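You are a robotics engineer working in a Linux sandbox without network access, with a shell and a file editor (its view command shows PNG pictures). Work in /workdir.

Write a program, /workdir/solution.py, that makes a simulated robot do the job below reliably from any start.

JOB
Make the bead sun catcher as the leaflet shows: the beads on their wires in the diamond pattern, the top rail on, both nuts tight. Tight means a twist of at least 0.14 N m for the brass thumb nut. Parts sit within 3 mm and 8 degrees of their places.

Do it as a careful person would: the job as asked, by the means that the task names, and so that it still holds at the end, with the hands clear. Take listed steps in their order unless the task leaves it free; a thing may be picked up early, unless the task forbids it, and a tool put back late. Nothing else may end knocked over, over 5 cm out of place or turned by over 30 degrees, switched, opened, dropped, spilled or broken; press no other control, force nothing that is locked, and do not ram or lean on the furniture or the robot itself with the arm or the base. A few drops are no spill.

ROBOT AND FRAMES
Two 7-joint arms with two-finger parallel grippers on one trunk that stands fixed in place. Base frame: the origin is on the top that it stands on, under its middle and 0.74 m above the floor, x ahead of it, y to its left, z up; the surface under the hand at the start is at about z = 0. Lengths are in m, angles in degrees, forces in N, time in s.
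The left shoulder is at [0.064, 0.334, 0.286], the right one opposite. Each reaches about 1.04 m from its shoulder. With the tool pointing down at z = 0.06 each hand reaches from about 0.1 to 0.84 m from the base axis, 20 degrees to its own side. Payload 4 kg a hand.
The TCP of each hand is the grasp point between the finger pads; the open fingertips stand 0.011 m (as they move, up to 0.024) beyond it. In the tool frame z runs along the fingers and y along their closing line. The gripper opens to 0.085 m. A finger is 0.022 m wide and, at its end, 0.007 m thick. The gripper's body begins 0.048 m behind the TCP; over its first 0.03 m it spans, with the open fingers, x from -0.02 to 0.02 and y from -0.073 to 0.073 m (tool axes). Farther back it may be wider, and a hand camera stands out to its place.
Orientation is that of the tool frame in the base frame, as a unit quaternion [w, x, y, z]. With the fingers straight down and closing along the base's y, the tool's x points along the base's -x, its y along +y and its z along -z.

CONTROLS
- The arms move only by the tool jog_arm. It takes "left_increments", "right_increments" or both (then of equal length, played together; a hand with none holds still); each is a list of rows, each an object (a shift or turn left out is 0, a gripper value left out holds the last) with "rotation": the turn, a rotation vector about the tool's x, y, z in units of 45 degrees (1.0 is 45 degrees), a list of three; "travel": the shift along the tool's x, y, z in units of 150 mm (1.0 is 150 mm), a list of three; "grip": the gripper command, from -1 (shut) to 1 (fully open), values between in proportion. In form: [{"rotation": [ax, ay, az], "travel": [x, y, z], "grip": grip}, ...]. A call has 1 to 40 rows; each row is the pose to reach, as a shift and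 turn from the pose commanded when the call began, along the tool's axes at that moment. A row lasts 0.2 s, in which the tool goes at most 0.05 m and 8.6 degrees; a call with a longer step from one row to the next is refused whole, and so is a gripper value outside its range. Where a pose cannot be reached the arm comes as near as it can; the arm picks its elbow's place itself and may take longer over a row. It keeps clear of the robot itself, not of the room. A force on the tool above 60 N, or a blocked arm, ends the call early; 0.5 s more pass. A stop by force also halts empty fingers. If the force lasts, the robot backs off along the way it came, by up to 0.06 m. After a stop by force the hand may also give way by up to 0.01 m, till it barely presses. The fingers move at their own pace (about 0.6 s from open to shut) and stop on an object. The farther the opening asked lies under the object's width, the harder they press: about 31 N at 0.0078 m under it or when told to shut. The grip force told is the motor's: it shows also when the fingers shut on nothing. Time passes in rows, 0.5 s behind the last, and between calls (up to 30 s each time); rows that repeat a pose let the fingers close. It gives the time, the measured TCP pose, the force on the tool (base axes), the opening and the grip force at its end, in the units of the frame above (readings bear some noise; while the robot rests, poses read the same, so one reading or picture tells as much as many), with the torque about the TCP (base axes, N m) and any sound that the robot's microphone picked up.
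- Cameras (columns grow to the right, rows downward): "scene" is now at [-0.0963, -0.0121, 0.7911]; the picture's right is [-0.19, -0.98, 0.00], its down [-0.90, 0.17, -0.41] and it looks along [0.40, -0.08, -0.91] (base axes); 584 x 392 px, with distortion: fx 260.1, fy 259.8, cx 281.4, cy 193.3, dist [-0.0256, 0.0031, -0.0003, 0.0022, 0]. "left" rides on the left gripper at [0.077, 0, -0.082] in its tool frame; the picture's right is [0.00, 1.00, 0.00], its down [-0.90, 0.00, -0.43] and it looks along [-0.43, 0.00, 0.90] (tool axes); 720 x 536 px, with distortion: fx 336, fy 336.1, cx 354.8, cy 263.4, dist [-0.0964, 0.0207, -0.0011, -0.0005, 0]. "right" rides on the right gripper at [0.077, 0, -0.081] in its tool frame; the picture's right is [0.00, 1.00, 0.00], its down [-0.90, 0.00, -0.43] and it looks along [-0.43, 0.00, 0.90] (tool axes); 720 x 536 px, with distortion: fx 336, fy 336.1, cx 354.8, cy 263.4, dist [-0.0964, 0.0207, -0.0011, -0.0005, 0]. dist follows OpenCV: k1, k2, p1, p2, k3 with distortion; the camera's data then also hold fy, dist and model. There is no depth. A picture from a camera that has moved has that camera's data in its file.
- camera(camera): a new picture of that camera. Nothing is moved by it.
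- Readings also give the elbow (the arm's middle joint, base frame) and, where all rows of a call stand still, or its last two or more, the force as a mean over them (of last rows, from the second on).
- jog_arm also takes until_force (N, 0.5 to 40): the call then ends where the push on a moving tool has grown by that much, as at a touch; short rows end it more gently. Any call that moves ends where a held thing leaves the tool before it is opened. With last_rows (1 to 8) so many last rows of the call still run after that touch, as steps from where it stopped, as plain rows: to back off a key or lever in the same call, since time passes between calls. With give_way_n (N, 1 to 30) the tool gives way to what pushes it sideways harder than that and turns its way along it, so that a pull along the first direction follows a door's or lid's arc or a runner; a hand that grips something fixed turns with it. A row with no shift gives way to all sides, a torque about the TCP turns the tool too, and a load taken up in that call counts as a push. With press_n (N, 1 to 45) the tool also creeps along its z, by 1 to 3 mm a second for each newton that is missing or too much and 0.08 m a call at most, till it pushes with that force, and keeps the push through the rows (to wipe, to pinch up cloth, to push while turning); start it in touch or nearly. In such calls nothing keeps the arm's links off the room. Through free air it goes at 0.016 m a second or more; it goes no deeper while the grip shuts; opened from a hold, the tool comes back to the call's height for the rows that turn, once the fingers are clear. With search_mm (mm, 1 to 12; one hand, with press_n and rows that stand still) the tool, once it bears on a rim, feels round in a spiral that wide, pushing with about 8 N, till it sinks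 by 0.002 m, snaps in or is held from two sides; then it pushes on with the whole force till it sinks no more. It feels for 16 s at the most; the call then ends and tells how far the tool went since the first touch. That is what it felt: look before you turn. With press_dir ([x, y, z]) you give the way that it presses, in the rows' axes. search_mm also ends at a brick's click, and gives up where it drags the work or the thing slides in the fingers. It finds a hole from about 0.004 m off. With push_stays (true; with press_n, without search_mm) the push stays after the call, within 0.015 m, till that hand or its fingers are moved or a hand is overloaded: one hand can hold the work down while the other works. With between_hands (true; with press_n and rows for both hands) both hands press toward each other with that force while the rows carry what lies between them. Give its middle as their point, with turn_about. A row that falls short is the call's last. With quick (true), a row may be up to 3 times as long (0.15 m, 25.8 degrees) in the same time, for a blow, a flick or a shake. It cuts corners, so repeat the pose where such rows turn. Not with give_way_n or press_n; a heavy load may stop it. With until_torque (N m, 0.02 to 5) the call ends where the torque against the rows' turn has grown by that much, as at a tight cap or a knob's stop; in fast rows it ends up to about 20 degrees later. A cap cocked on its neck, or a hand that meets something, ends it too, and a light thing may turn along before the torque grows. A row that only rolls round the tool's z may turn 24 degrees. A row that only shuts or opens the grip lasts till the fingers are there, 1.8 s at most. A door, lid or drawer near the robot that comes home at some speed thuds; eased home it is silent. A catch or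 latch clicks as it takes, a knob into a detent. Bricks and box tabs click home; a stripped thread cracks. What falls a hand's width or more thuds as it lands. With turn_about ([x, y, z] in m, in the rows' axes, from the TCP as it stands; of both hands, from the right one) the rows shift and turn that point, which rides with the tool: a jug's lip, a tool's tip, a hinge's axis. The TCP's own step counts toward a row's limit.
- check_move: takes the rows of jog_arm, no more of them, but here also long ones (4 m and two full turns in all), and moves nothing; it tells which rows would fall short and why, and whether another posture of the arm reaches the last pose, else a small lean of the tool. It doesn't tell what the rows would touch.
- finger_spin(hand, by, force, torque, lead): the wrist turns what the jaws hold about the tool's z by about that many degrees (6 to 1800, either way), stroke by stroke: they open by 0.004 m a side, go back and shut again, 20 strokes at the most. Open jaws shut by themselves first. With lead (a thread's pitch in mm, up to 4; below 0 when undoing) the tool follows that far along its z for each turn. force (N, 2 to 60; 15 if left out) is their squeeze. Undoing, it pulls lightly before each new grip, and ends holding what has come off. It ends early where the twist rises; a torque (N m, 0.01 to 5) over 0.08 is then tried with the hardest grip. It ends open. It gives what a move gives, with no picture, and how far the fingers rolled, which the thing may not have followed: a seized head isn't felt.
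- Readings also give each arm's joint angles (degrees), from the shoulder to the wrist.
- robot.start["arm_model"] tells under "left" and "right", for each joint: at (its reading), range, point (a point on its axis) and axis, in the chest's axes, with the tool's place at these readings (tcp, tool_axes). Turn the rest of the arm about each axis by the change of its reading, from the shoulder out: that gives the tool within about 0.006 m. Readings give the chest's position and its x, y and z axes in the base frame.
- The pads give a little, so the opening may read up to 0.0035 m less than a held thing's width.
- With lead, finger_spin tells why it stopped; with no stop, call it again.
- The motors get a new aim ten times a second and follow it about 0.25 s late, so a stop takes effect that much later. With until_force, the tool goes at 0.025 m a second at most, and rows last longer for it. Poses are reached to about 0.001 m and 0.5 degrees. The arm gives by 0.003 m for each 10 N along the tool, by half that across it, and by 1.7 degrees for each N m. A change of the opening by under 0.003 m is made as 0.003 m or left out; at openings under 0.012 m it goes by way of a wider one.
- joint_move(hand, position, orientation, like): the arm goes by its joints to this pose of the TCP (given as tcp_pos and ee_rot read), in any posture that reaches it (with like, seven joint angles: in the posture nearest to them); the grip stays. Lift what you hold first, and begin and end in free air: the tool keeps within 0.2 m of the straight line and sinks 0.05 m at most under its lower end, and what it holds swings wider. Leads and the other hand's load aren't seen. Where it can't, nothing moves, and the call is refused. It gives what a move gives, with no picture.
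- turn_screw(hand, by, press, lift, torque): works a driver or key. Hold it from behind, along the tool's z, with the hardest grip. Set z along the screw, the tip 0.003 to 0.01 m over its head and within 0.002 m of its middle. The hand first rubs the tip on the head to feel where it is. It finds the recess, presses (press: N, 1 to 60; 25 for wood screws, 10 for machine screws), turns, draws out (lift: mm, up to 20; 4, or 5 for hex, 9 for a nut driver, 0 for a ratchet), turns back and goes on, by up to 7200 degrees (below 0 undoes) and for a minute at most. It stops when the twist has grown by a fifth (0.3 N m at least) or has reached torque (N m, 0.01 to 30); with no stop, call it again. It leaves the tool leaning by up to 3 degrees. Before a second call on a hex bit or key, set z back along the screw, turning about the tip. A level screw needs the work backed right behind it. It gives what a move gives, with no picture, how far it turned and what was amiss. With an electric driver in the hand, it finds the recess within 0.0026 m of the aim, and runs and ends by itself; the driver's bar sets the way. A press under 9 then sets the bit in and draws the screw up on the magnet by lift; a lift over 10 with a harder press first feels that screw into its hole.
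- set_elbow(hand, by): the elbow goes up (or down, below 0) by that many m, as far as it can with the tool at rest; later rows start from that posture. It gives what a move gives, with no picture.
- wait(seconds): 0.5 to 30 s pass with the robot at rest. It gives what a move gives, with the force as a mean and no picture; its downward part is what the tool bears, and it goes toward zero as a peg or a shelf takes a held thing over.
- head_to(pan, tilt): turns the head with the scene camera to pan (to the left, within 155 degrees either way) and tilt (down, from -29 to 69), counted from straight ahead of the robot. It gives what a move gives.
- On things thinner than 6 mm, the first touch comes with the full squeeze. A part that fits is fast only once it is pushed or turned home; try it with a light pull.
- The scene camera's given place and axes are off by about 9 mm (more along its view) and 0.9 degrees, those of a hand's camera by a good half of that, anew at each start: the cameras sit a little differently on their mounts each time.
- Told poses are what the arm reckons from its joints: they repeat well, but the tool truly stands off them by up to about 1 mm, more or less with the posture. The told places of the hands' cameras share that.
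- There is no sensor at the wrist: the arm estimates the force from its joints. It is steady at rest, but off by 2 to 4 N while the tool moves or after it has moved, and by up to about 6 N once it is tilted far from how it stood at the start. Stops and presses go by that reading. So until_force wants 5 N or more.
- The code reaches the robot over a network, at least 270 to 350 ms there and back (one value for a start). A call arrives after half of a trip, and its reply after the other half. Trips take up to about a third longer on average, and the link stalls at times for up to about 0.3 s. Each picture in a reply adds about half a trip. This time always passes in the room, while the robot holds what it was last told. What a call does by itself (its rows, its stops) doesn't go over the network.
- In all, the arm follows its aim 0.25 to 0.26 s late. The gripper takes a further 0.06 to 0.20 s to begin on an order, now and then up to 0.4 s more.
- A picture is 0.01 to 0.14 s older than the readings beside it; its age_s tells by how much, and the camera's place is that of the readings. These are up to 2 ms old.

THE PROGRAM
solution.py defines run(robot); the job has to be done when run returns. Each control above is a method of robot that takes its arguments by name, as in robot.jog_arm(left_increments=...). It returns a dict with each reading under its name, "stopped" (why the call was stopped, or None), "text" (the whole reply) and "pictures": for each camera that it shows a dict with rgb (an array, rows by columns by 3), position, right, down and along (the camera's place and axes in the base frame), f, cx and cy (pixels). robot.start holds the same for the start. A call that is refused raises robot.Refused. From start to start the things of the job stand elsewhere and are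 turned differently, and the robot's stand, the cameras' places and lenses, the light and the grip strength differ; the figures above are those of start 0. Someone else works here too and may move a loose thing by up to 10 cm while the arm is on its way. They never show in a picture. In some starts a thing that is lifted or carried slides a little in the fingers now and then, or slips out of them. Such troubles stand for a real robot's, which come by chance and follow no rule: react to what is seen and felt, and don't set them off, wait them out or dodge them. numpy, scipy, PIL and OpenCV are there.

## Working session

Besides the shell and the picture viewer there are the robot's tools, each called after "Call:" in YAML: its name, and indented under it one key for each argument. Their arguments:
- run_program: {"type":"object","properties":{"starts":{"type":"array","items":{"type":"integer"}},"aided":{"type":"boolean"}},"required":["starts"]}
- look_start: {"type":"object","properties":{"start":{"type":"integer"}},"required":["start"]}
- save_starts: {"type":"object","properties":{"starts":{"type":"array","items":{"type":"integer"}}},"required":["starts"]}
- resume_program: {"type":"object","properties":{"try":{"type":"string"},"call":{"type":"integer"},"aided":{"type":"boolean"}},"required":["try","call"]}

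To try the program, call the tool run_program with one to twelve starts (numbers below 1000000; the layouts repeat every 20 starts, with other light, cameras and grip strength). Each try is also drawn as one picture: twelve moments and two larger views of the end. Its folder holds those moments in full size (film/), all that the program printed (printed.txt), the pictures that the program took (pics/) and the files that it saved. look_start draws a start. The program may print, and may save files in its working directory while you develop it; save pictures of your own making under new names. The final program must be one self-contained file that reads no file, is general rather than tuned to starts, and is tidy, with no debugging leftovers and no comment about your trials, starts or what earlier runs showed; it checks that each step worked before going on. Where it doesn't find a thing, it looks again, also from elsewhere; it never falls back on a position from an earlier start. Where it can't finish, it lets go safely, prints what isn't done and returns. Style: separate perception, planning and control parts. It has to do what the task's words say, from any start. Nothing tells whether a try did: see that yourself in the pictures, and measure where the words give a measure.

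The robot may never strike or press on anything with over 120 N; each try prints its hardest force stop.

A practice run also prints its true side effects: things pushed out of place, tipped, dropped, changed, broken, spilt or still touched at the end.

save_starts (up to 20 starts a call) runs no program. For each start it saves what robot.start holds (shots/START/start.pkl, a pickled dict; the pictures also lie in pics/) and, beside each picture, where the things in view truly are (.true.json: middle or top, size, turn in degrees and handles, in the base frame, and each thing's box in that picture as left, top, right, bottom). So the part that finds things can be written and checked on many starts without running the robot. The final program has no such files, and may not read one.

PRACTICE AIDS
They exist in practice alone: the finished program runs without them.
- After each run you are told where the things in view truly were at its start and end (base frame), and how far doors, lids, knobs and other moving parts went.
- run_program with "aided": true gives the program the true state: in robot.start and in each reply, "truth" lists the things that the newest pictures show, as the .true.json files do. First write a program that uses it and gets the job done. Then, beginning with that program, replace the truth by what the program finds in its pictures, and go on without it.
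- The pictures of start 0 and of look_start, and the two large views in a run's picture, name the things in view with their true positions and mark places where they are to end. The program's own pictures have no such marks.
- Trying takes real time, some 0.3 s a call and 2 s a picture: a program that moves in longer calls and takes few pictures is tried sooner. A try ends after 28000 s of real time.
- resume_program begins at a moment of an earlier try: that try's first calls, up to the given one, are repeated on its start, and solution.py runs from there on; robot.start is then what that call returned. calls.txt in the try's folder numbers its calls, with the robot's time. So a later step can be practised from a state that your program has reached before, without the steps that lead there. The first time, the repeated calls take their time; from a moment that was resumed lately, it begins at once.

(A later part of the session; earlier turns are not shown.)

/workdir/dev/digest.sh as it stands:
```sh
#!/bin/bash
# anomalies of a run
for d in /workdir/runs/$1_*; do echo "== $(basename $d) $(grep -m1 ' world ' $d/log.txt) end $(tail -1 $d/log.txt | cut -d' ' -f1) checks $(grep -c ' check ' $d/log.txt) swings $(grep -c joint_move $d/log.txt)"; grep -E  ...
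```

Call:
run_program:
  starts: [31,35,25,34,37,38,39,20]

```text
start 31: the program ran to its end; ended at 1073 s after 361 calls; force stops 0; side effects: none; picture: runs/019_start31/film.png
truly, at the start (base frame, m): sun catcher base middle [0.35, 0.007, 0.068], turned -90.0 degrees; blue resin bead middle [0.165, -0.279, 0.011], turned 16.0 degrees; white resin bead middle [0.246, 0.232, 0.021], turned 173.0 degrees; red resin bead middle [0.332, -0.316, 0.011], turned 98.0 degrees; white resin bead middle [0.405, 0.235, 0.021], turned 67.0 degrees; blue resin bead middle [0.283, 0.092, 0.021], turned -98.0 degrees; white resin bead middle [0.156, -0.173, 0.011], turned -131.0 degrees; red resin bead middle [0.484, 0.181, 0.011], turned -178.0 degrees; yellow resin bead middle [0.339, -0.253, 0.021], turned 170.0 degrees; red resin bead middle [0.196, 0.09, 0.021], turned 42.0 degrees; white resin bead middle [0.458, -0.062, 0.021], turned -11.0 degrees; blue resin bead middle [0.287, 0.197, 0.021], turned -78.0 degrees; white resin bead middle [0.237, -0.16, 0.021], turned 160.0 degrees; red resin bead middle [0.339, 0.184, 0.021], turned -123.0 degrees; white resin bead middle [0.39, -0.349, 0.011], turned -118.0 degrees; blue resin bead middle [0.447, 0.308, 0.021], turned 74.0 degrees
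truly, at the end (base frame, m): sun catcher base middle [0.352, 0.005, 0.068], turned -93.0 degrees; red resin bead middle [0.353, 0.033, 0.067], turned 96.0 degrees; white resin bead middle [0.351, -0.023, 0.045], turned 28.0 degrees; yellow resin bead middle [0.352, 0.005, 0.067], turned 172.0 degrees; red resin bead middle [0.351, -0.024, 0.067], turned -17.0 degrees; white resin bead middle [0.353, 0.034, 0.045], turned -8.0 degrees; blue resin bead middle [0.354, 0.063, 0.045], turned -88.0 degrees; white resin bead middle [0.354, 0.062, 0.067], turned 162.0 degrees; red resin bead middle [0.352, 0.005, 0.045], turned -120.0 degrees; white resin bead middle [0.349, -0.054, 0.067], turned -96.0 degrees; blue resin bead middle [0.35, -0.052, 0.045], turned 38.0 degrees; pale top rail middle [0.352, 0.004, 0.108], turned -93.0 degrees; dark side post middle [0.356, 0.102, 0.068], turned 93.0 degrees; dark side post middle [0.348, -0.094, 0.068], turned 28.0 degrees; brass thumb nut middle [0.356, 0.103, 0.122], turned 80.0 degrees; brass thumb nut middle [0.348, -0.093, 0.122], turned 126.0 degrees
The sun catcher is made and both nuts are tight.

start 35: the program ran to its end; ended at 1211 s after 423 calls; force stops 0; side effects: none; picture: runs/019_start35/film.png
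truly, at the start (base frame, m): sun catcher base middle [0.35, 0.107, 0.068], turned -90.0 degrees; blue resin bead middle [0.281, 0.158, 0.021], turned -71.0 degrees; white resin bead middle [0.213, 0.387, 0.021], turned -156.0 degrees; red resin bead middle [0.359, -0.227, 0.012], turned -169.0 degrees; white resin bead middle [0.423, 0.274, 0.021], turned 68.0 degrees; blue resin bead middle [0.287, 0.229, 0.021], turned 92.0 degrees; white resin bead middle [0.145, 0.051, 0.011], turned 9.0 degrees; red resin bead middle [0.291, 0.323, 0.021], turned 11.0 degrees; yellow resin bead middle [0.376, -0.138, 0.021], turned -179.0 degrees; red resin bead middle [0.139, 0.165, 0.011], turned -9.0 degrees; white resin bead middle [0.453, 0.075, 0.021], turned 120.0 degrees; blue resin bead middle [0.31, 0.27, 0.021], turned 110.0 degrees; white resin bead middle [0.166, -0.217, 0.011], turned -90.0 degrees; red resin bead middle [0.438, 0.4, 0.021], turned -13.0 degrees; white resin bead middle [0.312, -0.115, 0.021], turned -97.0 degrees; blue resin bead middle [0.511, 0.306, 0.012], turned -49.0 degrees
truly, at the end (base frame, m): sun catcher base middle [0.353, 0.109, 0.068], turned -91.0 degrees; blue resin bead middle [0.351, 0.051, 0.045], turned 4.0 degrees; white resin bead middle [0.353, 0.08, 0.089], turned 117.0 degrees; red resin bead middle [0.353, 0.109, 0.089], turned 18.0 degrees; white resin bead middle [0.352, 0.081, 0.045], turned 31.0 degrees; blue resin bead middle [0.353, 0.167, 0.045], turned -10.0 degrees; white resin bead middle [0.352, 0.052, 0.067], turned 57.0 degrees; red resin bead middle [0.353, 0.079, 0.067], turned -36.0 degrees; yellow resin bead middle [0.353, 0.108, 0.067], turned -170.0 degrees; red resin bead middle [0.354,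 0.137, 0.067], turned -4.0 degrees; white resin bead middle [0.354, 0.138, 0.045], turned 93.0 degrees; blue resin bead middle [0.351, 0.05, 0.089], turned 85.0 degrees; white resin bead middle [0.354, 0.138, 0.089], turned 154.0 degrees; red resin bead middle [0.353, 0.108, 0.045], turned -81.0 degrees; white resin bead middle [0.354, 0.167, 0.067], turned -79.0 degrees; blue resin bead middle [0.354, 0.167, 0.089], turned -168.0 degrees
The sun catcher is made and both nuts are tight.

start 25: the program ran to its end; ended at 1159 s after 395 calls; force stops 0; side effects: none; picture: runs/019_start25/film.png
truly, at the start (base frame, m): sun catcher base middle [0.372, -0.089, 0.068], turned 89.0 degrees; white resin bead middle [0.193, 0.048, 0.021], turned -122.0 degrees; red resin bead middle [0.287, -0.317, 0.021], turned -90.0 degrees; white resin bead middle [0.47, 0.231, 0.011], turned -72.0 degrees; blue resin bead middle [0.27, 0.073, 0.021], turned -170.0 degrees; white resin bead middle [0.23, -0.442, 0.011], turned 35.0 degrees; red resin bead middle [0.411, 0.237, 0.012], turned -179.0 degrees; yellow resin bead middle [0.501, -0.066, 0.012], turned -86.0 degrees; red resin bead middle [0.425, 0.094, 0.021], turned -94.0 degrees; white resin bead middle [0.461, -0.225, 0.021], turned 8.0 degrees; blue resin bead middle [0.251, 0.026, 0.021], turned 135.0 degrees; white resin bead middle [0.192, -0.279, 0.021], turned 145.0 degrees; red resin bead middle [0.189, 0.239, 0.012], turned -176.0 degrees; white resin bead middle [0.326, -0.246, 0.021], turned 95.0 degrees; blue resin bead middle [0.387, 0.111, 0.021], turned 97.0 degrees; pale top rail middle [0.174, -0.142, 0.014], turned 114.0 degrees
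truly, at the end (base frame, m): sun catcher base middle [0.37, -0.091, 0.068], turned 86.0 degrees; white resin bead middle [0.373, -0.062, 0.045], turned -162.0 degrees; red resin bead middle [0.369, -0.119, 0.067], turned -37.0 degrees; white resin bead middle [0.374, -0.032, 0.067], turned -80.0 degrees; blue resin bead middle [0.366, -0.148, 0.045], turned 153.0 degrees; red resin bead middle [0.373, -0.061, 0.067], turned 150.0 degrees; yellow resin bead middle [0.37, -0.09, 0.067], turned -54.0 degrees; red resin bead middle [0.371, -0.091, 0.045], turned -113.0 degrees; white resin bead middle [0.369, -0.12, 0.045], turned 38.0 degrees; blue resin bead middle [0.374, -0.033, 0.045], turned 135.0 degrees; red resin bead middle [0.37, -0.09, 0.089], turned 178.0 degrees; white resin bead middle [0.366, -0.149, 0.067], turned 136.0 degrees; pale top rail middle [0.371, -0.091, 0.108], turned 86.0 degrees; dark side post middle [0.378, 0.007, 0.068], turned -127.0 degrees; dark side post middle [0.364, -0.188, 0.068], turned -31.0 degrees; brass thumb nut middle [0.377, 0.007, 0.122], turned 165.0 degrees
The sun catcher is made and both nuts are tight.

start 34: the program ran to its end; ended at 1094 s after 370 calls; force stops 0; side effects: none; picture: runs/019_start34/film.png
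truly, at the start (base frame, m): sun catcher base middle [0.35, 0.007, 0.068], turned -90.0 degrees; blue resin bead middle [0.241, -0.198, 0.021], turned -80.0 degrees; white resin bead middle [0.208, 0.166, 0.021], turned -145.0 degrees; red resin bead middle [0.287, -0.217, 0.021], turned -90.0 degrees; white resin bead middle [0.213, 0.331, 0.012], turned 0.0 degrees; blue resin bead middle [0.332, 0.242, 0.021], turned -25.0 degrees; white resin bead middle [0.141, -0.181, 0.011], turned 59.0 degrees; red resin bead middle [0.454, 0.362, 0.011], turned -80.0 degrees; yellow resin bead middle [0.458, -0.271, 0.021], turned -180.0 degrees; red resin bead middle [0.282, 0.221, 0.021], turned -173.0 degrees; white resin bead middle [0.452, 0.02, 0.021], turned -107.0 degrees; blue resin bead middle [0.332, 0.199, 0.021], turned -160.0 degrees; white resin bead middle [0.241, -0.264, 0.021], turned 12.0 degrees; red resin bead middle [0.445, 0.205, 0.021], turned -1.0 degrees; white resin bead middle [0.287, -0.273, 0.021], turned -90.0 degrees; blue resin bead middle [0.482, 0.249, 0.011], turned 99.0 degrees
truly, at the end (base frame, m): sun catcher base middle [0.35, 0.005, 0.068], turned -90.0 degrees; blue resin bead middle [0.35, -0.053, 0.089], turned -85.0 degrees; white resin bead middle [0.351, 0.035, 0.045], turned -172.0 degrees; red resin bead middle [0.35, -0.023, 0.067], turned -86.0 degrees; white resin bead middle [0.351, 0.034, 0.089], turned -124.0 degrees; blue resin bead middle [0.35, -0.053, 0.045], turned -29.0 degrees; white resin bead middle [0.35, -0.024, 0.089], turned 63.0 degrees; red resin bead middle [0.351, 0.034, 0.067], turned -123.0 degrees; yellow resin bead middle [0.351, 0.006, 0.067], turned -155.0 degrees; red resin bead middle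 [0.35, 0.005, 0.089], turned -170.0 degrees; white resin bead middle [0.349, -0.023, 0.045], turned -116.0 degrees; blue resin bead middle [0.352, 0.063, 0.045], turned 162.0 degrees; white resin bead middle [0.351, 0.062, 0.067], turned 90.0 degrees; red resin bead middle [0.351, 0.005, 0.045], turned -19.0 degrees; white resin bead middle [0.35, -0.053, 0.067], turned -46.0 degrees; blue resin bead middle [0.351, 0.063, 0.089], turned 8.0 degrees
The sun catcher is made and both nuts are tight.

start 37: the program ran to its end; ended at 1122 s after 385 calls; force stops 0; side effects: none; picture: runs/019_start37/film.png
truly, at the start (base frame, m): sun catcher base middle [0.378, -0.076, 0.068], turned 99.0 degrees; blue resin bead middle [0.131, -0.193, 0.011], turned 51.0 degrees; white resin bead middle [0.192, 0.041, 0.021], turned -149.0 degrees; red resin bead middle [0.287, -0.317, 0.021], turned -90.0 degrees; white resin bead middle [0.196, -0.014, 0.021], turned -94.0 degrees; blue resin bead middle [0.393, 0.208, 0.021], turned 67.0 degrees; white resin bead middle [0.184, -0.42, 0.011], turned 62.0 degrees; red resin bead middle [0.461, 0.061, 0.021], turned 57.0 degrees; yellow resin bead middle [0.388, -0.237, 0.021], turned -115.0 degrees; red resin bead middle [0.33, 0.078, 0.021], turned -144.0 degrees; white resin bead middle [0.344, -0.332, 0.021], turned -33.0 degrees; blue resin bead middle [0.458, 0.242, 0.012], turned 158.0 degrees; white resin bead middle [0.268, -0.428, 0.011], turned -86.0 degrees; red resin bead middle [0.287, -0.1, 0.021], turned 113.0 degrees; white resin bead middle [0.287, -0.373, 0.021], turned -90.0 degrees; blue resin bead middle [0.276, 0.131, 0.021], turned -15.0 degrees
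truly, at the end (base frame, m): sun catcher base middle [0.377, -0.077, 0.068], turned 98.0 degrees; blue resin bead middle [0.385, -0.134, 0.089], turned 51.0 degrees; white resin bead middle [0.372, -0.048, 0.045], turned -124.0 degrees; red resin bead middle [0.377, -0.077, 0.089], turned -26.0 degrees; white resin bead middle [0.381, -0.105, 0.045], turned -12.0 degrees; blue resin bead middle [0.385, -0.135, 0.045], turned 50.0 degrees; white resin bead middle [0.372, -0.048, 0.089], turned 84.0 degrees; red resin bead middle [0.377, -0.078, 0.045], turned 60.0 degrees; yellow resin bead middle [0.377, -0.076, 0.067], turned -91.0 degrees; red resin bead middle [0.381, -0.105, 0.067], turned -152.0 degrees; white resin bead middle [0.385, -0.134, 0.067], turned -25.0 degrees; blue resin bead middle [0.369, -0.02, 0.089], turned 65.0 degrees; white resin bead middle [0.381, -0.105, 0.089], turned -82.0 degrees; red resin bead middle [0.373, -0.048, 0.067], turned 85.0 degrees; white resin bead middle [0.368, -0.02, 0.067], turned -17.0 degrees; blue resin bead middle [0.368, -0.02, 0.045], turned -1.0 degrees
The sun catcher is made and both nuts are tight.

start 38: the program ran to its end; ended at 1077 s after 361 calls; force stops 0; side effects: none; picture: runs/019_start38/film.png
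truly, at the start (base frame, m): sun catcher base middle [0.35, 0.007, 0.068], turned -90.0 degrees; blue resin bead middle [0.151, -0.07, 0.011], turned -91.0 degrees; white resin bead middle [0.267, 0.368, 0.011], turned -59.0 degrees; red resin bead middle [0.287, -0.217, 0.021], turned -90.0 degrees; white resin bead middle [0.201, 0.284, 0.021], turned -54.0 degrees; blue resin bead middle [0.144, 0.076, 0.011], turned 37.0 degrees; white resin bead middle [0.143, -0.11, 0.011], turned -170.0 degrees; red resin bead middle [0.485, 0.365, 0.011], turned -167.0 degrees; yellow resin bead middle [0.452, 0.033, 0.021], turned 126.0 degrees; red resin bead middle [0.192, 0.157, 0.021], turned -86.0 degrees; white resin bead middle [0.335, -0.295, 0.021], turned -107.0 degrees; blue resin bead middle [0.375, 0.196, 0.021], turned -87.0 degrees; white resin bead middle [0.263, -0.365, 0.011], turned -134.0 degrees; red resin bead middle [0.204, 0.223, 0.021], turned 58.0 degrees; white resin bead middle [0.287, -0.273, 0.021], turned -90.0 degrees; blue resin bead middle [0.448, 0.233, 0.021], turned -125.0 degrees
truly, at the end (base frame, m): sun catcher base middle [0.348, 0.01, 0.068], turned -93.0 degrees; blue resin bead middle [0.351, 0.068, 0.045], turned -147.0 degrees; white resin bead middle [0.352, 0.069, 0.067], turned -137.0 degrees; red resin bead middle [0.348, 0.011, 0.045], turned -89.0 degrees; white resin bead middle [0.35, 0.039, 0.089], turned -113.0 degrees; red resin bead middle [0.346, -0.019, 0.067], turned 146.0 degrees; yellow resin bead middle [0.349, 0.01, 0.067], turned 114.0 degrees; red resin bead middle [0.35, 0.039, 0.067], turned -93.0 degrees; white resin bead middle [0.346, -0.018, 0.045], turned -95.0 degrees; red resin bead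 middle [0.349, 0.01, 0.089], turned 41.0 degrees; white resin bead middle [0.345, -0.048, 0.067], turned -69.0 degrees; blue resin bead middle [0.345, -0.048, 0.045], turned -154.0 degrees; pale top rail middle [0.348, 0.01, 0.108], turned -93.0 degrees; dark side post middle [0.343, -0.088, 0.068], turned 165.0 degrees; dark side post middle [0.353, 0.108, 0.068], turned 8.0 degrees; brass thumb nut middle [0.354, 0.108, 0.122], turned -42.0 degrees
The sun catcher is made and both nuts are tight.

start 39: the program ran to its end; ended at 1168 s after 411 calls; force stops 0; side effects: none; picture: runs/019_start39/film.png
truly, at the start (base frame, m): sun catcher base middle [0.438, 0.087, 0.068], turned 91.0 degrees; blue resin bead middle [0.149, -0.121, 0.011], turned -138.0 degrees; white resin bead middle [0.282, 0.222, 0.021], turned -41.0 degrees; red resin bead middle [0.4, -0.2, 0.021], turned -19.0 degrees; white resin bead middle [0.328, 0.22, 0.021], turned 166.0 degrees; blue resin bead middle [0.376, 0.431, 0.011], turned 59.0 degrees; white resin bead middle [0.178, -0.078, 0.011], turned 104.0 degrees; red resin bead middle [0.436, 0.374, 0.021], turned 99.0 degrees; yellow resin bead middle [0.392, -0.088, 0.021], turned 28.0 degrees; red resin bead middle [0.329, 0.317, 0.021], turned 105.0 degrees; white resin bead middle [0.355, 0.131, 0.021], turned 117.0 degrees; blue resin bead middle [0.459, 0.307, 0.021], turned 9.0 degrees; white resin bead middle [0.164, -0.237, 0.011], turned -90.0 degrees; red resin bead middle [0.379, 0.309, 0.021], turned 110.0 degrees; white resin bead middle [0.331, -0.201, 0.021], turned -10.0 degrees; blue resin bead middle [0.194, 0.388, 0.021], turned 166.0 degrees
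truly, at the end (base frame, m): sun catcher base middle [0.436, 0.089, 0.068], turned 90.0 degrees; blue resin bead middle [0.436, 0.148, 0.045], turned 88.0 degrees; white resin bead middle [0.437, 0.148, 0.067], turned -47.0 degrees; red resin bead middle [0.436, 0.061, 0.067], turned 5.0 degrees; white resin bead middle [0.436, 0.118, 0.045], turned -168.0 degrees; blue resin bead middle [0.435, 0.031, 0.089], turned 9.0 degrees; white resin bead middle [0.436, 0.118, 0.089], turned -166.0 degrees; red resin bead middle [0.437, 0.118, 0.067], turned 72.0 degrees; yellow resin bead middle [0.436, 0.09, 0.067], turned 12.0 degrees; red resin bead middle [0.436, 0.089, 0.089], turned 92.0 degrees; white resin bead middle [0.435, 0.061, 0.045], turned 122.0 degrees; blue resin bead middle [0.435, 0.031, 0.045], turned -27.0 degrees; white resin bead middle [0.436, 0.061, 0.089], turned -175.0 degrees; red resin bead middle [0.436, 0.089, 0.045], turned 94.0 degrees; white resin bead middle [0.435, 0.031, 0.067], turned -10.0 degrees; blue resin bead middle [0.436, 0.147, 0.089], turned 92.0 degrees
The sun catcher is made and both nuts are tight.

start 20: the program ran to its end; ended at 1193 s after 443 calls; force stops 0; side effects: none; picture: runs/019_start20/film.png
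truly, at the start (base frame, m): sun catcher base middle [0.305, -0.087, 0.068], turned 88.0 degrees; blue resin bead middle [0.145, -0.051, 0.021], turned 98.0 degrees; white resin bead middle [0.261, 0.281, 0.011], turned 89.0 degrees; red resin bead middle [0.29, -0.349, 0.021], turned 58.0 degrees; white resin bead middle [0.247, 0.217, 0.021], turned 135.0 degrees; blue resin bead middle [0.176, 0.137, 0.021], turned -26.0 degrees; white resin bead middle [0.144, -0.405, 0.011], turned -54.0 degrees; red resin bead middle [0.393, 0.279, 0.011], turned -30.0 degrees; yellow resin bead middle [0.396, -0.212, 0.021], turned 139.0 degrees; red resin bead middle [0.093, 0.196, 0.011], turned -52.0 degrees; white resin bead middle [0.336, -0.247, 0.021], turned 70.0 degrees; blue resin bead middle [0.246, 0.117, 0.021], turned 102.0 degrees; white resin bead middle [0.234, -0.273, 0.021], turned -11.0 degrees; red resin bead middle [0.381, 0.162, 0.021], turned 23.0 degrees; white resin bead middle [0.412, -0.404, 0.011], turned -96.0 degrees; blue resin bead middle [0.345, 0.258, 0.021], turned 105.0 degrees
truly, at the end (base frame, m): sun catcher base middle [0.304, -0.085, 0.068], turned 87.0 degrees; blue resin bead middle [0.301, -0.142, 0.045], turned 69.0 degrees; red resin bead middle [0.304, -0.084, 0.045], turned 107.0 degrees; white resin bead middle [0.301, -0.142, 0.067], turned 96.0 degrees; red resin bead middle [0.305, -0.057, 0.067], turned -51.0 degrees; yellow resin bead middle [0.303, -0.084, 0.067], turned 151.0 degrees; white resin bead middle [0.305, -0.056, 0.045], turned 82.0 degrees; white resin bead middle [0.308, -0.028, 0.067], turned 46.0 degrees; red resin bead middle [0.302, -0.114, 0.067], turned -21.0 degrees; white resin bead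 middle [0.303, -0.114, 0.045], turned -20.0 degrees; blue resin bead middle [0.307, -0.028, 0.045], turned 89.0 degrees; pale top rail middle [0.304, -0.084, 0.108], turned -93.0 degrees; dark side post middle [0.298, -0.182, 0.068], turned -16.0 degrees; dark side post middle [0.309, 0.013, 0.068], turned -127.0 degrees; brass thumb nut middle [0.31, 0.013, 0.122], turned -108.0 degrees; brass thumb nut middle [0.298, -0.183, 0.122], turned 53.0 degrees
The sun catcher is made and both nuts are tight.
```

```bash
cd /workdir; ls runs | tail -8 | tr '\n' ' '; dev/digest.sh 019 150 | head -90
```

```text
019_start20 019_start25 019_start31 019_start34 019_start35 019_start37 019_start38 019_start39 == 019_start20 37 world [0.3056 -0.0861 0.0342] 0.4126 (17 2 2 1) end 1193 checks 31 swings 8
127   #50 jog_arm r 10 {'until_force': 6} [0.3060 -0.1148 0.0820]  F (1 -1 2) op 0.0230 23 : touch
153   #65 jog_arm r 10 {'until_force': 6} [0.3078 -0.0821 0.1295]  F (1 -2 -1) op 0.0230 22 : touch
552 survey (3 2 2 1)
642   #331 jog_arm r 11 {'until_force': 6} [0.3024 -0.1836 0.1268]  F (2 1 2) op 0.0221 22 : touch
746   #401 jog_arm r 7 {'until_force': 6} [0.3017 -0.1843 0.1488]  F (1 -1 1) op 0.0218 23 : touch
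== 019_start25 38 world [0.3720 -0.0892 0.0341] 0.5177 (17 2 2 1) end 1159 checks 1 swings 3
687   #351 jog_arm r 7 {'until_force': 6} [0.3691 -0.1888 0.1483]  F (2 2 1) op 0.0215 38 : touch
== 019_start31 35 world [0.3497 0.0072 0.0342] 0.5695 (17 2 2 1) end 1072 checks 0 swings 2
628   #319 jog_arm r 7 {'until_force': 6} [0.3505 -0.0913 0.1486]  F (0 -1 1) op 0.0221 23 : touch
854   #345 jog_arm r 7 {'until_force': 6} [0.3477 0.1041 0.1481]  F (1 0 -1) op 0.0215 23 : touch
== 019_start34 38 world [0.3492 0.0067 0.0341] 0.4789 (17 2 2 1) end 1094 checks 2 swings 3
452 REVISE failed
== 019_start35 36 world [0.3487 0.1074 0.0344] 0.4987 (17 2 2 1) end 1211 checks 7 swings 3
197 new blue bead [0.3688 0.2754 0.0210] [-0.0000 0.0000 1.0000] 0.7165
521 new blue bead [0.3922 0.3167 0.0220] [-0.8641 0.5033 0.0045] 0.6690
== 019_start37 45 world [0.3774 -0.0761 0.0340] 0.4988 (16 2 2 1) end 1122 checks 16 swings 4
119 new white bead [0.1919 0.0412 0.0210] [0.0000 0.0000 1.0000] 0.7277
878 EASE [0.0431 -0.0674 0.0200]
884 Refused joint_move it found no way there; nothing moved
== 019_start38 33 world [0.3500 0.0072 0.0341] 0.4979 (17 2 2 1) end 1077 checks 0 swings 2
850   #345 jog_arm l 7 {'until_force': 6} [0.3501 0.1052 0.1477]  F (-2 0 1) op 0.0216 29 : touch
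== 019_start39 34 world [0.4379 0.0874 0.0341] 0.5836 (17 2 2 1) end 1168 checks 8 swings 4
342 new blue bead [0.4331 0.4957 0.0110] [0.0000 0.0000 1.0000] 0.6155
495 REVISE failed
898 REPLAN [60.0 -38.3 0.0000] False
```

```bash
cd /workdir && c() { awk -v a=$2 -v b=$3 '$1>=a && $1<=b' runs/$1/log.txt | sed -E 's/J \([^)]*\)//; s/stopped in row/STOP/' | cut -c1-${4:-165}; }; c 019_start20 112 175 | grep -vE "camera|check"; echo ...; c 019_start20 480 575 | grep -E "MOVE|check|survey|Refused|sharpen|bead|spacer" | awk '!/check/ || c++<4' | cut -c1-210; echo; grep -E "blue bead" runs/019_start35/log.txt | cut -c1-190
```

```text
113   #43 jog_arm r 2 {'until_force': 8} [0.4135 -0.4049 0.0288]  F (2 1 3) op 0.0381 0  
114   #44 jog_arm r 1  [0.4137 -0.4050 0.0289]  F (2 1 4) op 0.0230 23  
116   #45 jog_arm r 5  [0.4128 -0.4047 0.0927]  F (2 -1 1) op 0.0230 23  
120   #47 jog_arm r 16  [0.3047 -0.1152 0.1571]  F (0 1 -2) op 0.0230 23  
120 held ([0.1590 -0.0324 -0.1896] 0.9164 0.5771)
120 base [-0.0784 0.5632 0.2428] 0.0349 0.6572 0.7322 0.4907 True
122   #49 jog_arm r 2  [0.3046 -0.1152 0.1456]  F (1 0 -1) op 0.0230 23  
127   #50 jog_arm r 10 {'until_force': 6} [0.3060 -0.1148 0.0820]  F (1 -1 2) op 0.0230 23 STOP 10 (right hand): the force on the tool changed by as much as was aske
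127 lowered 0.0599 0.0181
128   #51 jog_arm r 1  [0.3059 -0.1149 0.0819]  F (0 -1 2) op 0.0320 0  
130   #52 jog_arm r 4  [0.3053 -0.1150 0.1561]  F (2 -1 1) op 0.0320 0  
130 base [0.0663 -0.6482 -0.0229] -0.0752 0.6203 0.6953 0.5086 True
130 seat white bead of row 1, wire 2 [0.2456 0.8815 2.3] 0.5349 (3.5 1.0)
130 MOVE red bead of row 1, wire 3 right [0.2915 -0.3479 0.0210] [20.0 -10.0 0.0000] [72.9 -10.0 0.0000] True 0.5344
136   #55 jog_arm r 17  [0.2999 -0.3446 0.1034]  F (0 0 3) op 0.0381 0  
136 sharpen red bead [0.2915 -0.3479 0.0210] red bead [0.2911 -0.3489 0.0209] [0.0005 0.0002 1.0000] 0.5985 (2.0 1.0)
138   #57 jog_arm r 2  [0.2975 -0.3471 0.0776]  F (1 0 0) op 0.0381 0  
141   #58 jog_arm r 2 {'until_force': 8} [0.2948 -0.3474 0.0376]  F (2 2 4) op 0.0381 0  
142   #59 jog_arm r 1  [0.2946 -0.3474 0.0374]  F (2 2 4) op 0.0230 23  
144   #60 jog_arm r 5  [0.2996 -0.3463 0.1036]  F (1 -1 1) op 0.0230 23  
148   #62 jog_arm r 14  [0.3064 -0.0831 0.1543]  F (2 1 0) op 0.0230 23  
148 held ([-0.8999 0.0314 1.2] 0.5524 0.7223)
148 base [-0.4362 0.3342 0.1581] 0.0235 0.6324 0.7051 0.4855 True
150   #64 jog_arm r 2  [0.3075 -0.0818 0.1455]  F (1 3 1) op 0.0230 23  
153   #65 jog_arm r 10 {'until_force': 6} [0.3078 -0.0821 0.1295]  F (1 -2 -1) op 0.0230 22 STOP 7 (right hand): the force on the tool changed by as much as was aske
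153 lowered 0.0122 0.0658
154   #66 jog_arm r 3  [0.3078 -0.0818 0.1562]  F (0 0 0) op 0.0230 22  
156   #67 jog_arm r 2  [0.3070 -0.0834 0.1556]  F (0 0 -1) op 0.0230 23  
156 held ([-0.0147 -0.0241 0.0123] 0.2936 0.7202)
156 base [-0.1247 -0.0527 -0.0185] 0.0645 0.6451 0.7183 0.4909 True
158   #69 jog_arm r 2  [0.3069 -0.0814 0.1455]  F (1 0 1) op 0.0230 23  
162   #70 jog_arm r 10 {'until_force': 6} [0.3075 -0.0816 0.0633]  F (2 0 2) op 0.0230 23  
162 lowered 0.0784 -0.0004
164   #71 jog_arm r 1  [0.3074 -0.0817 0.0636]  F (2 0 2) op 0.0320 0  
165   #72 jog_arm r 5  [0.3070 -0.0815 0.1559]  F (-1 1 2) op 0.0320 0  
165 base [-0.1700 0.4891 0.0240] 0.0149 0.6241 0.6967 0.4280 True
165 seat red bead of row 1, wire 3 [-0.1808 -0.0358 -1.0] 0.3711 (1.5 1.0)
165 MOVE white bead of row 1, wire 4 right [0.3371 -0.2461 0.0210] [90.0 0.0000 0.0000] [103.0 0.0000 0.0000] True 0.2445
171   #75 jog_arm r 10  [0.3372 -0.2458 0.1031]  F (0 0 2) op 0.0381 0  
171 sharpen white bead [0.3371 -0.2461 0.0210] white bead [0.3373 -0.2467 0.0212] [-0.0000 -0.0002 1.0000] 0.5888 (4.4 1.0)
173   #77 jog_arm r 2  [0.3372 -0.2477 0.0779]  F (1 0 0) op 0.0381 0  
...
486   #252 check left hand would fall short: row 18, 19, 20 (row 18: joint 4 at its end (1 is at the shoulder); short by 0.043 m and 0.0 degrees; another posture of 
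486   #253 check left hand would fall short: row 18, 19, 20 (row 18: joint 4 at its end (1 is at the shoulder); short by 0.008 m and 0.0 degrees; another posture of 
486 MOVE blue bead of row 3, wire 5 left [0.1762 0.1366 0.0210] [-70.0 -10.0 -0.0000] [-46.9 -10.0 0.0000] True 0.4075
494 sharpen blue bead [0.1762 0.1366 0.0210] blue bead [0.1756 0.1375 0.0210] [-0.0001 0.0000 1.0000] 0.5480 (2.0 1.0)
515 seat blue bead of row 3, wire 5 [0.2905 0.7045 -1.1] 0.5411 (1.7 1.0)
552 seat white bead of row 3, wire 4 [0.4351 0.1395 -1.1] 0.1262 (1.2 4.4)
552 survey (3 2 2 1)
552     green bead [0.2387 -0.2108 0.0210] 1.0000 0.5188
552     orange bead [0.2938 0.2367 0.0210] 1.0000 0.4248
552     spacer [0.3255 0.1389 0.0440] 1.0000 0.4712
552     spacer [0.4520 -0.0944 0.0232] 0.3996 0.4227
552     white bead [0.1471 -0.4032 0.0110] 1.0000 0.4658
552 MOVE white bead of row 3, wire 4 right [0.1471 -0.4032 0.0110] [-40.0 -30.0 -0.0000] [73.3 -30.0 0.0000] True 1.9

36     blue bead [0.3083 0.2703 0.0210] 1.0000 0.5694
36     blue bead [0.2854 0.2291 0.0210] 1.0000 0.5458
36     blue bead [0.5101 0.3058 0.0120] 0.0485 0.5053
36     blue bead [0.2792 0.1584 0.0210] 1.0000 0.5016
36 MOVE blue bead of row 1, wire 1 left [0.2792 0.1584 0.0210] [160.0 0.0000 0.0000] [-119.8 -0.0000 -0.0000] True 0.4632
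77 sharpen blue bead [0.2792 0.1584 0.0210] blue bead [0.2798 0.1590 0.0211] [0.0000 -0.0001 1.0000] 0.5728 (2.0 1.0)
100 seat blue bead of row 1, wire 1 [0.0363 0.3900 -2.7] 0.4004 (1.8 1.0)
187 MOVE blue bead of row 1, wire 5 left [0.3083 0.2703 0.0210] [-30.0 -10.0 -0.0000] [-89.8 -10.0 0.0000] True 0.3921
192 sharpen blue bead [0.3083 0.2703 0.0210] blue bead [0.3079 0.2701 0.0210] [0.0000 0.0000 1.0000] 0.0389 (0.0000 1.0)
192 MOVE blue bead of row 1, wire 5 left [0.2854 0.2291 0.0210] [10.0 -10.0 -0.0000] [-89.8 -10.0 0.0000] True 0.5556
197 sharpen blue bead [0.2854 0.2291 0.0210] blue bead [0.2857 0.2288 0.0209] [0.0004 0.0002 1.0000] 0.5525 (2.0 1.0)
197 new blue bead [0.3688 0.2754 0.0210] [-0.0000 0.0000 1.0000] 0.7165
224 seat blue bead of row 1, wire 5 [-0.6908 0.0036 -0.0343] 0.3921 (1.1 1.0)
359 MOVE blue bead of row 3, wire 1 left [0.3688 0.2754 0.0210] [-40.0 0.0000 0.0000] [-59.9 0.0000 -0.0000] True 0.1490
364 sharpen blue bead [0.3688 0.2754 0.0210] blue bead [0.3687 0.2758 0.0210] [0.0002 -0.0002 1.0000] 0.5278 (2.0 1.0)
384 seat blue bead of row 3, wire 1 [-0.3667 -0.2077 -1.5] 0.5297 (1.9 1.0)
484 MOVE blue bead of row 3, wire 5 left [0.5101 0.3058 0.0120] [125.5 -20.0 0.0000] [60.0 0.0000 0.0000] False 12.5
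500 sharpen blue bead [0.5101 0.3058 0.0120] blue bead [0.5111 0.3054 0.0120] [0.7800 0.6257 -0.0088] 0.5569 (2.0 1.0)
521 sharpen blue bead [0.3853 0.3046 0.0224] blue bead [0.3854 0.3042 0.0224] [0.8662 -0.4997 0.0061] 0.0931 (0.7867 1.0)
521 new blue bead [0.3922 0.3167 0.0220] [-0.8641 0.5033 0.0045] 0.6690
521 MOVE blue bead of row 3, wire 5 left [0.3922 0.3167 0.0220] [-30.2 -37.0 0.0000] [-89.8 53.3 -0.0000] True 3.7
528 sharpen blue bead [0.3922 0.3167 0.0220] blue bead [0.3925 0.3171 0.0219] [-0.8691 0.4945 0.0084] 0.5652 (2.0 1.0)
553 seat blue bead of row 3, wire 5 [0.4534 -0.1297 -0.7742] 0.5978 (1.9 1.0)
```

```bash
cd /workdir && c() { awk -v a=$2 -v b=$3 '$1>=a && $1<=b' runs/$1/log.txt | sed -E 's/stopped in row/STOP/; s/hand would fall short//; s/\(1 is at the shoulder\)//; s/another posture of the arm reaches the last pose/AP/' | cut -c1-${4:-165}; }; c 019_start20 425 487 | grep -vE "camera|base|seat|held|lowered"; echo ...;  c 019_start20 515 585 | grep -vE "camera|base|seat|held|lowered" | tail -22
```

```text
425   #216 jog_arm l 2  [0.3057 -0.1179 0.1470] J (45 56 -38 59 26 92 -17) F (4 0 1) op 0.0237 23  
428   #217 jog_arm l 8 {'until_force': 6} [0.3057 -0.1182 0.1093] J (45 58 -37 62 27 87 -17) F (2 0 1) op 0.0237 23  
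429   #218 jog_arm l 1  [0.3056 -0.1182 0.1095] J (45 58 -37 62 27 87 -17) F (2 0 1) op 0.0326 0  
430   #219 jog_arm l 3  [0.3061 -0.1181 0.1594] J (45 55 -38 59 25 93 -16) F (3 -1 -1) op 0.0326 0  
430 MOVE red bead of row 3, wire 3 left [0.0929 0.1947 0.0110] [-90.0 -30.0 0.0000] [-106.9 -30.0 -0.0000] True 1.6
437   #222 jog_arm l 15  [0.0936 0.1687 0.0907] J (50 40 -47 128 28 59 -30) F (4 0 0) op 0.0378 0  
437 sharpen red bead [0.0929 0.1947 0.0110] red bead [0.0928 0.1973 0.0107] [0.0002 -0.0002 1.0000] 0.5487 (2.0 1.0)
439   #224 jog_arm l 3  [0.0957 0.1830 0.0690] J (44 34 -44 139 32 40 -37) F (2 -1 1) op 0.0378 0  
442   #225 jog_arm l 2 {'until_force': 8} [0.0935 0.1904 0.0294] J (52 40 -34 142 42 31 -45) F (2 -1 1) op 0.0378 0  
443   #226 jog_arm l 1  [0.0936 0.1903 0.0295] J (52 40 -34 142 42 31 -45) F (2 -1 1) op 0.0237 23  
445   #227 jog_arm l 5  [0.0950 0.1795 0.0935] J (40 30 -50 137 27 46 -33) F (3 0 -1) op 0.0237 22  
449   #229 jog_arm l 14  [0.3059 -0.0936 0.1573] J (43 53 -43 66 32 92 -7) F (2 0 0) op 0.0237 23  
451   #231 jog_arm l 2  [0.3071 -0.0932 0.1469] J (43 54 -43 67 33 91 -7) F (2 -1 0) op 0.0237 23  
454   #232 jog_arm l 8 {'until_force': 6} [0.3066 -0.0938 0.1088] J (43 56 -41 69 33 86 -8) F (2 -1 2) op 0.0237 22  
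455   #233 jog_arm l 1  [0.3068 -0.0938 0.1091] J (43 56 -41 69 33 86 -8) F (2 -1 2) op 0.0323 0  
457   #234 jog_arm l 3  [0.3062 -0.0944 0.1582] J (43 53 -42 66 31 92 -7) F (3 -1 0) op 0.0323 0  
457 MOVE white bead of row 3, wire 4 left [0.1427 -0.4072 0.0067] [-150.0 20.0 -0.0000] [-106.9 20.0 0.0000] True 11.2
457   #236 check left : row 15, 16, 17, 18, 19 (row 15: the arm would meet the other arm; short by 0.025 m and 6.0 degrees; AP)
457   #237 check left : row 6, 7, 8, 9, 24, 25, 26, 27 (row 6: joint 6 at its end ; short by 0.034 m and 0.0 degrees; AP)
457   #238 check left : row 15, 16, 17, 18, 19, 20, 21, 22, 23, 24 (row 15: the arm would meet the other arm; short by 0.007 m and 6.0 degrees; AP)
457   #239 check left : row 4, 5, 6, 7, 17, 27, 28 (row 4: joint 6 at its end ; short by 0.07 m and 0.0 degrees; AP)
464   #241 jog_arm l 15  [0.4200 0.2204 0.3013] J (-3 26 -49 86 29 94 28) F (2 0 -1) op 0.0323 0  
470   #242 joint_move l 0  [0.4203 0.2202 0.2999] J (-11 23 -27 84 -3 88 134) F (2 0 0) op 0.0323 0  
470   #243 check left : row 17, 18, 19, 20, 21 (row 17: joint 4 at its end ; short by 0.009 m and 0.0 degrees; AP)
470   #244 check left : row 18, 19, 20, 21 (row 18: joint 4 at its end ; short by 0.018 m and 0.0 degrees; AP)
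470 MOVE white bead of row 3, wire 4 left [0.1427 -0.4072 0.0067] [30.0 -20.0 0.0000] [73.1 -20.0 0.0000] True 11.8
470   #245 check left : row 24, 25, 26, 27, 28, 29 (row 24: joint 4, 6 at its end ; short by 0.019 m and 5.0 degrees; AP)
470   #246 check left : row 21, 22 (row 21: joint 4 at its end ; short by 0.006 m and 0.0 degrees; AP)
470   #247 check left : row 22, 23, 24, 25, 26, 27, 28, 29, 30, 31, 32, 33, 34, 35, 36, 37 (row 22: joint 6, 7 at its end ; short by 0.025 m and 7.0 degrees; AP)
470   #248 check left : row 15, 16, 17, 21, 22 (row 15: joint 6, 7 at its end ; short by 0.001 m and 15.0 degrees; AP)
476   #250 jog_arm l 5  [0.4202 0.2202 0.2999] J (-11 23 -27 84 -3 88 134) F (1 0 0) op 0.0323 0  
486   #251 joint_move l 0  [0.4200 0.2198 0.3001] J (-10 23 -26 83 -3 88 -44) F (0 0 1) op 0.0323 0  
486   #252 check left : row 18, 19, 20 (row 18: joint 4 at its end ; short by 0.043 m and 0.0 degrees; AP)
486   #253 check left : row 18, 19, 20 (row 18: joint 4 at its end ; short by 0.008 m and 0.0 degrees; AP)
486 MOVE blue bead of row 3, wire 5 left [0.1762 0.1366 0.0210] [-70.0 -10.0 -0.0000] [-46.9 -10.0 0.0000] True 0.4075
...
543   #285 jog_arm l 5  [0.2710 0.1409 0.1896] J (14 7 -30 123 5 49 -38) F (3 0 -1) op 0.0851 0  
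543   #285 jog_arm r 5  [0.2699 -0.1408 0.1895] J (12 8 -32 124 6 49 -38) F (1 1 1) op 0.0851 0  
548   #288 jog_arm l 14  [0.3301 0.2404 0.1901] J (-41 13 -44 124 -13 49 106) F (1 -1 0) op 0.0851 0  
548   #288 jog_arm r 14  [0.3302 -0.2401 0.1899] J (-41 13 -44 124 -13 49 106) F (0 1 1) op 0.0851 0  
552   #291 jog_arm l 10  [0.3996 0.2187 0.2004] J (-7 14 -44 119 32 49 93) F (1 -1 -1) op 0.0851 0  
552   #291 jog_arm r 10  [0.3997 -0.2197 0.2006] J (-8 13 -44 119 32 48 94) F (1 -1 0) op 0.0851 0  
552 survey (3 2 2 1)
552     rail [0.0892 -0.0123 0.0060] 1.0000 0.6216
552     green bead [0.2387 -0.2108 0.0210] 1.0000 0.5188
552     orange bead [0.2938 0.2367 0.0210] 1.0000 0.4248
552     nut [0.2288 0.1674 0.0180] 1.0000 0.5693
552     nut [0.4048 -0.2780 0.0180] 1.0000 0.4492
552     spacer [0.3255 0.1389 0.0440] 1.0000 0.4712
552     spacer [0.4520 -0.0944 0.0232] 0.3996 0.4227
552     white bead [0.1471 -0.4032 0.0110] 1.0000 0.4658
552 MOVE white bead of row 3, wire 4 right [0.1471 -0.4032 0.0110] [-40.0 -30.0 -0.0000] [73.3 -30.0 0.0000] True 1.9
576   #295 jog_arm l 20  [0.3403 0.4610 0.2588] J (-40 4 -16 112 1 63 69) F (2 -1 0) op 0.0851 0  
576   #296 check right : row 27 (row 27: joint 4 at its end ; short by 0.008 m and 221.0 degrees; AP)
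576   #297 check right : row 15, 16, 17, 18, 19, 20, 21, 22 (row 15: joint 6, 7 at its end ; short by 0.002 m and 35.0 degrees; AP)
576   #298 check right : row 19, 20, 21, 22, 23, 24, 25, 26, 27, 28, 29, 30, 31, 32, 33 (row 19: the arm would meet the robot's body; short by 0.006 m and 3.0 degree
576   #299 check right : row 11, 12, 13, 14, 15, 16, 17, 18, 19, 20 (row 11: joint 6, 7 at its end ; short by 0.001 m and 5.0 degrees; AP)
580   #301 jog_arm r 7  [0.4202 -0.2206 0.2996] J (-14 7 -46 104 20 64 110) F (1 -1 0) op 0.0851 0  
```

```bash
cd /workdir; ls; ls dev; wc -l dev/*.py; cat dev/stub.sh; cat dev/build.py; cat solution.py | head -50
```

```text
bak
data
dev
frozen
mont.py
pics
runs
shots
solution.py
start0
v
__pycache__
build.py
ck.py
ctrl.py
data.py
detect.py
devlog.py
digest.sh
dims.py
ed.py
geo.py
harness.py
job.py
kin0.py
lib0.py
lib1.py
model.py
ortho.py
percep.py
phase.py
plan.py
prep.py
shots.py
show.py
stub.sh
t_disc.py
t_plan.py
t_top.py
world.py
    15 dev/build.py
    17 dev/ck.py
   172 dev/ctrl.py
    35 dev/data.py
   439 dev/detect.py
    31 dev/devlog.py
    18 dev/dims.py
     8 dev/ed.py
   133 dev/geo.py
    18 dev/harness.py
   403 dev/job.py
    23 dev/kin0.py
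    42 dev/lib0.py
    51 dev/lib1.py
   130 dev/model.py
    18 dev/ortho.py
   258 dev/percep.py
    23 dev/phase.py
   472 dev/plan.py
    11 dev/prep.py
    14 dev/shots.py
     7 dev/show.py
    25 dev/t_disc.py
    32 dev/t_plan.py
     8 dev/t_top.py
   161 dev/world.py
  2564 total
#!/bin/bash
# freeze the dev code and make solution.py a logging stub on it
rm -rf /workdir/frozen; mkdir /workdir/frozen; cp /workdir/dev/{geo,model,percep,detect,world,plan,ctrl,job,devlog,harness}.py /workdir/frozen
cat > /workdir/solution.py <<'F'
import sys; sys.path.insert(0,'/workdir/frozen')
from job import *
F
import re,sys
D='/workdir/dev/'
out='''"""Builds the bead sun catcher.

Perception fits models of the kit's parts to the pictures of the hands' cameras. Planning picks the
hand, the grip and the way of letting go that keep the fingers clear of everything. Control plays the
moves and feels for touches. The job follows the leaflet's steps and checks each part before the next.
"""
'''
for k,f in enumerate('geo model percep detect world plan ctrl job'.split()):
    lines=[l for l in open(D+f+'.py').read().split('\n') if not l.rstrip().endswith('# dev')]
    out+=('' if k==0 else '\n\n')+'\n'.join(lines).strip('\n')+'\n'
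out=re.sub(r'\n{4,}','\n\n\n',out)
open(sys.argv[1] if len(sys.argv)>1 else '/workdir/solution.py','w').write(out)
print(len(out.split('\n')),'lines; longest',max(map(len,out.split('\n'))))
import sys; sys.path.insert(0,'/workdir/frozen')
from job import *
```

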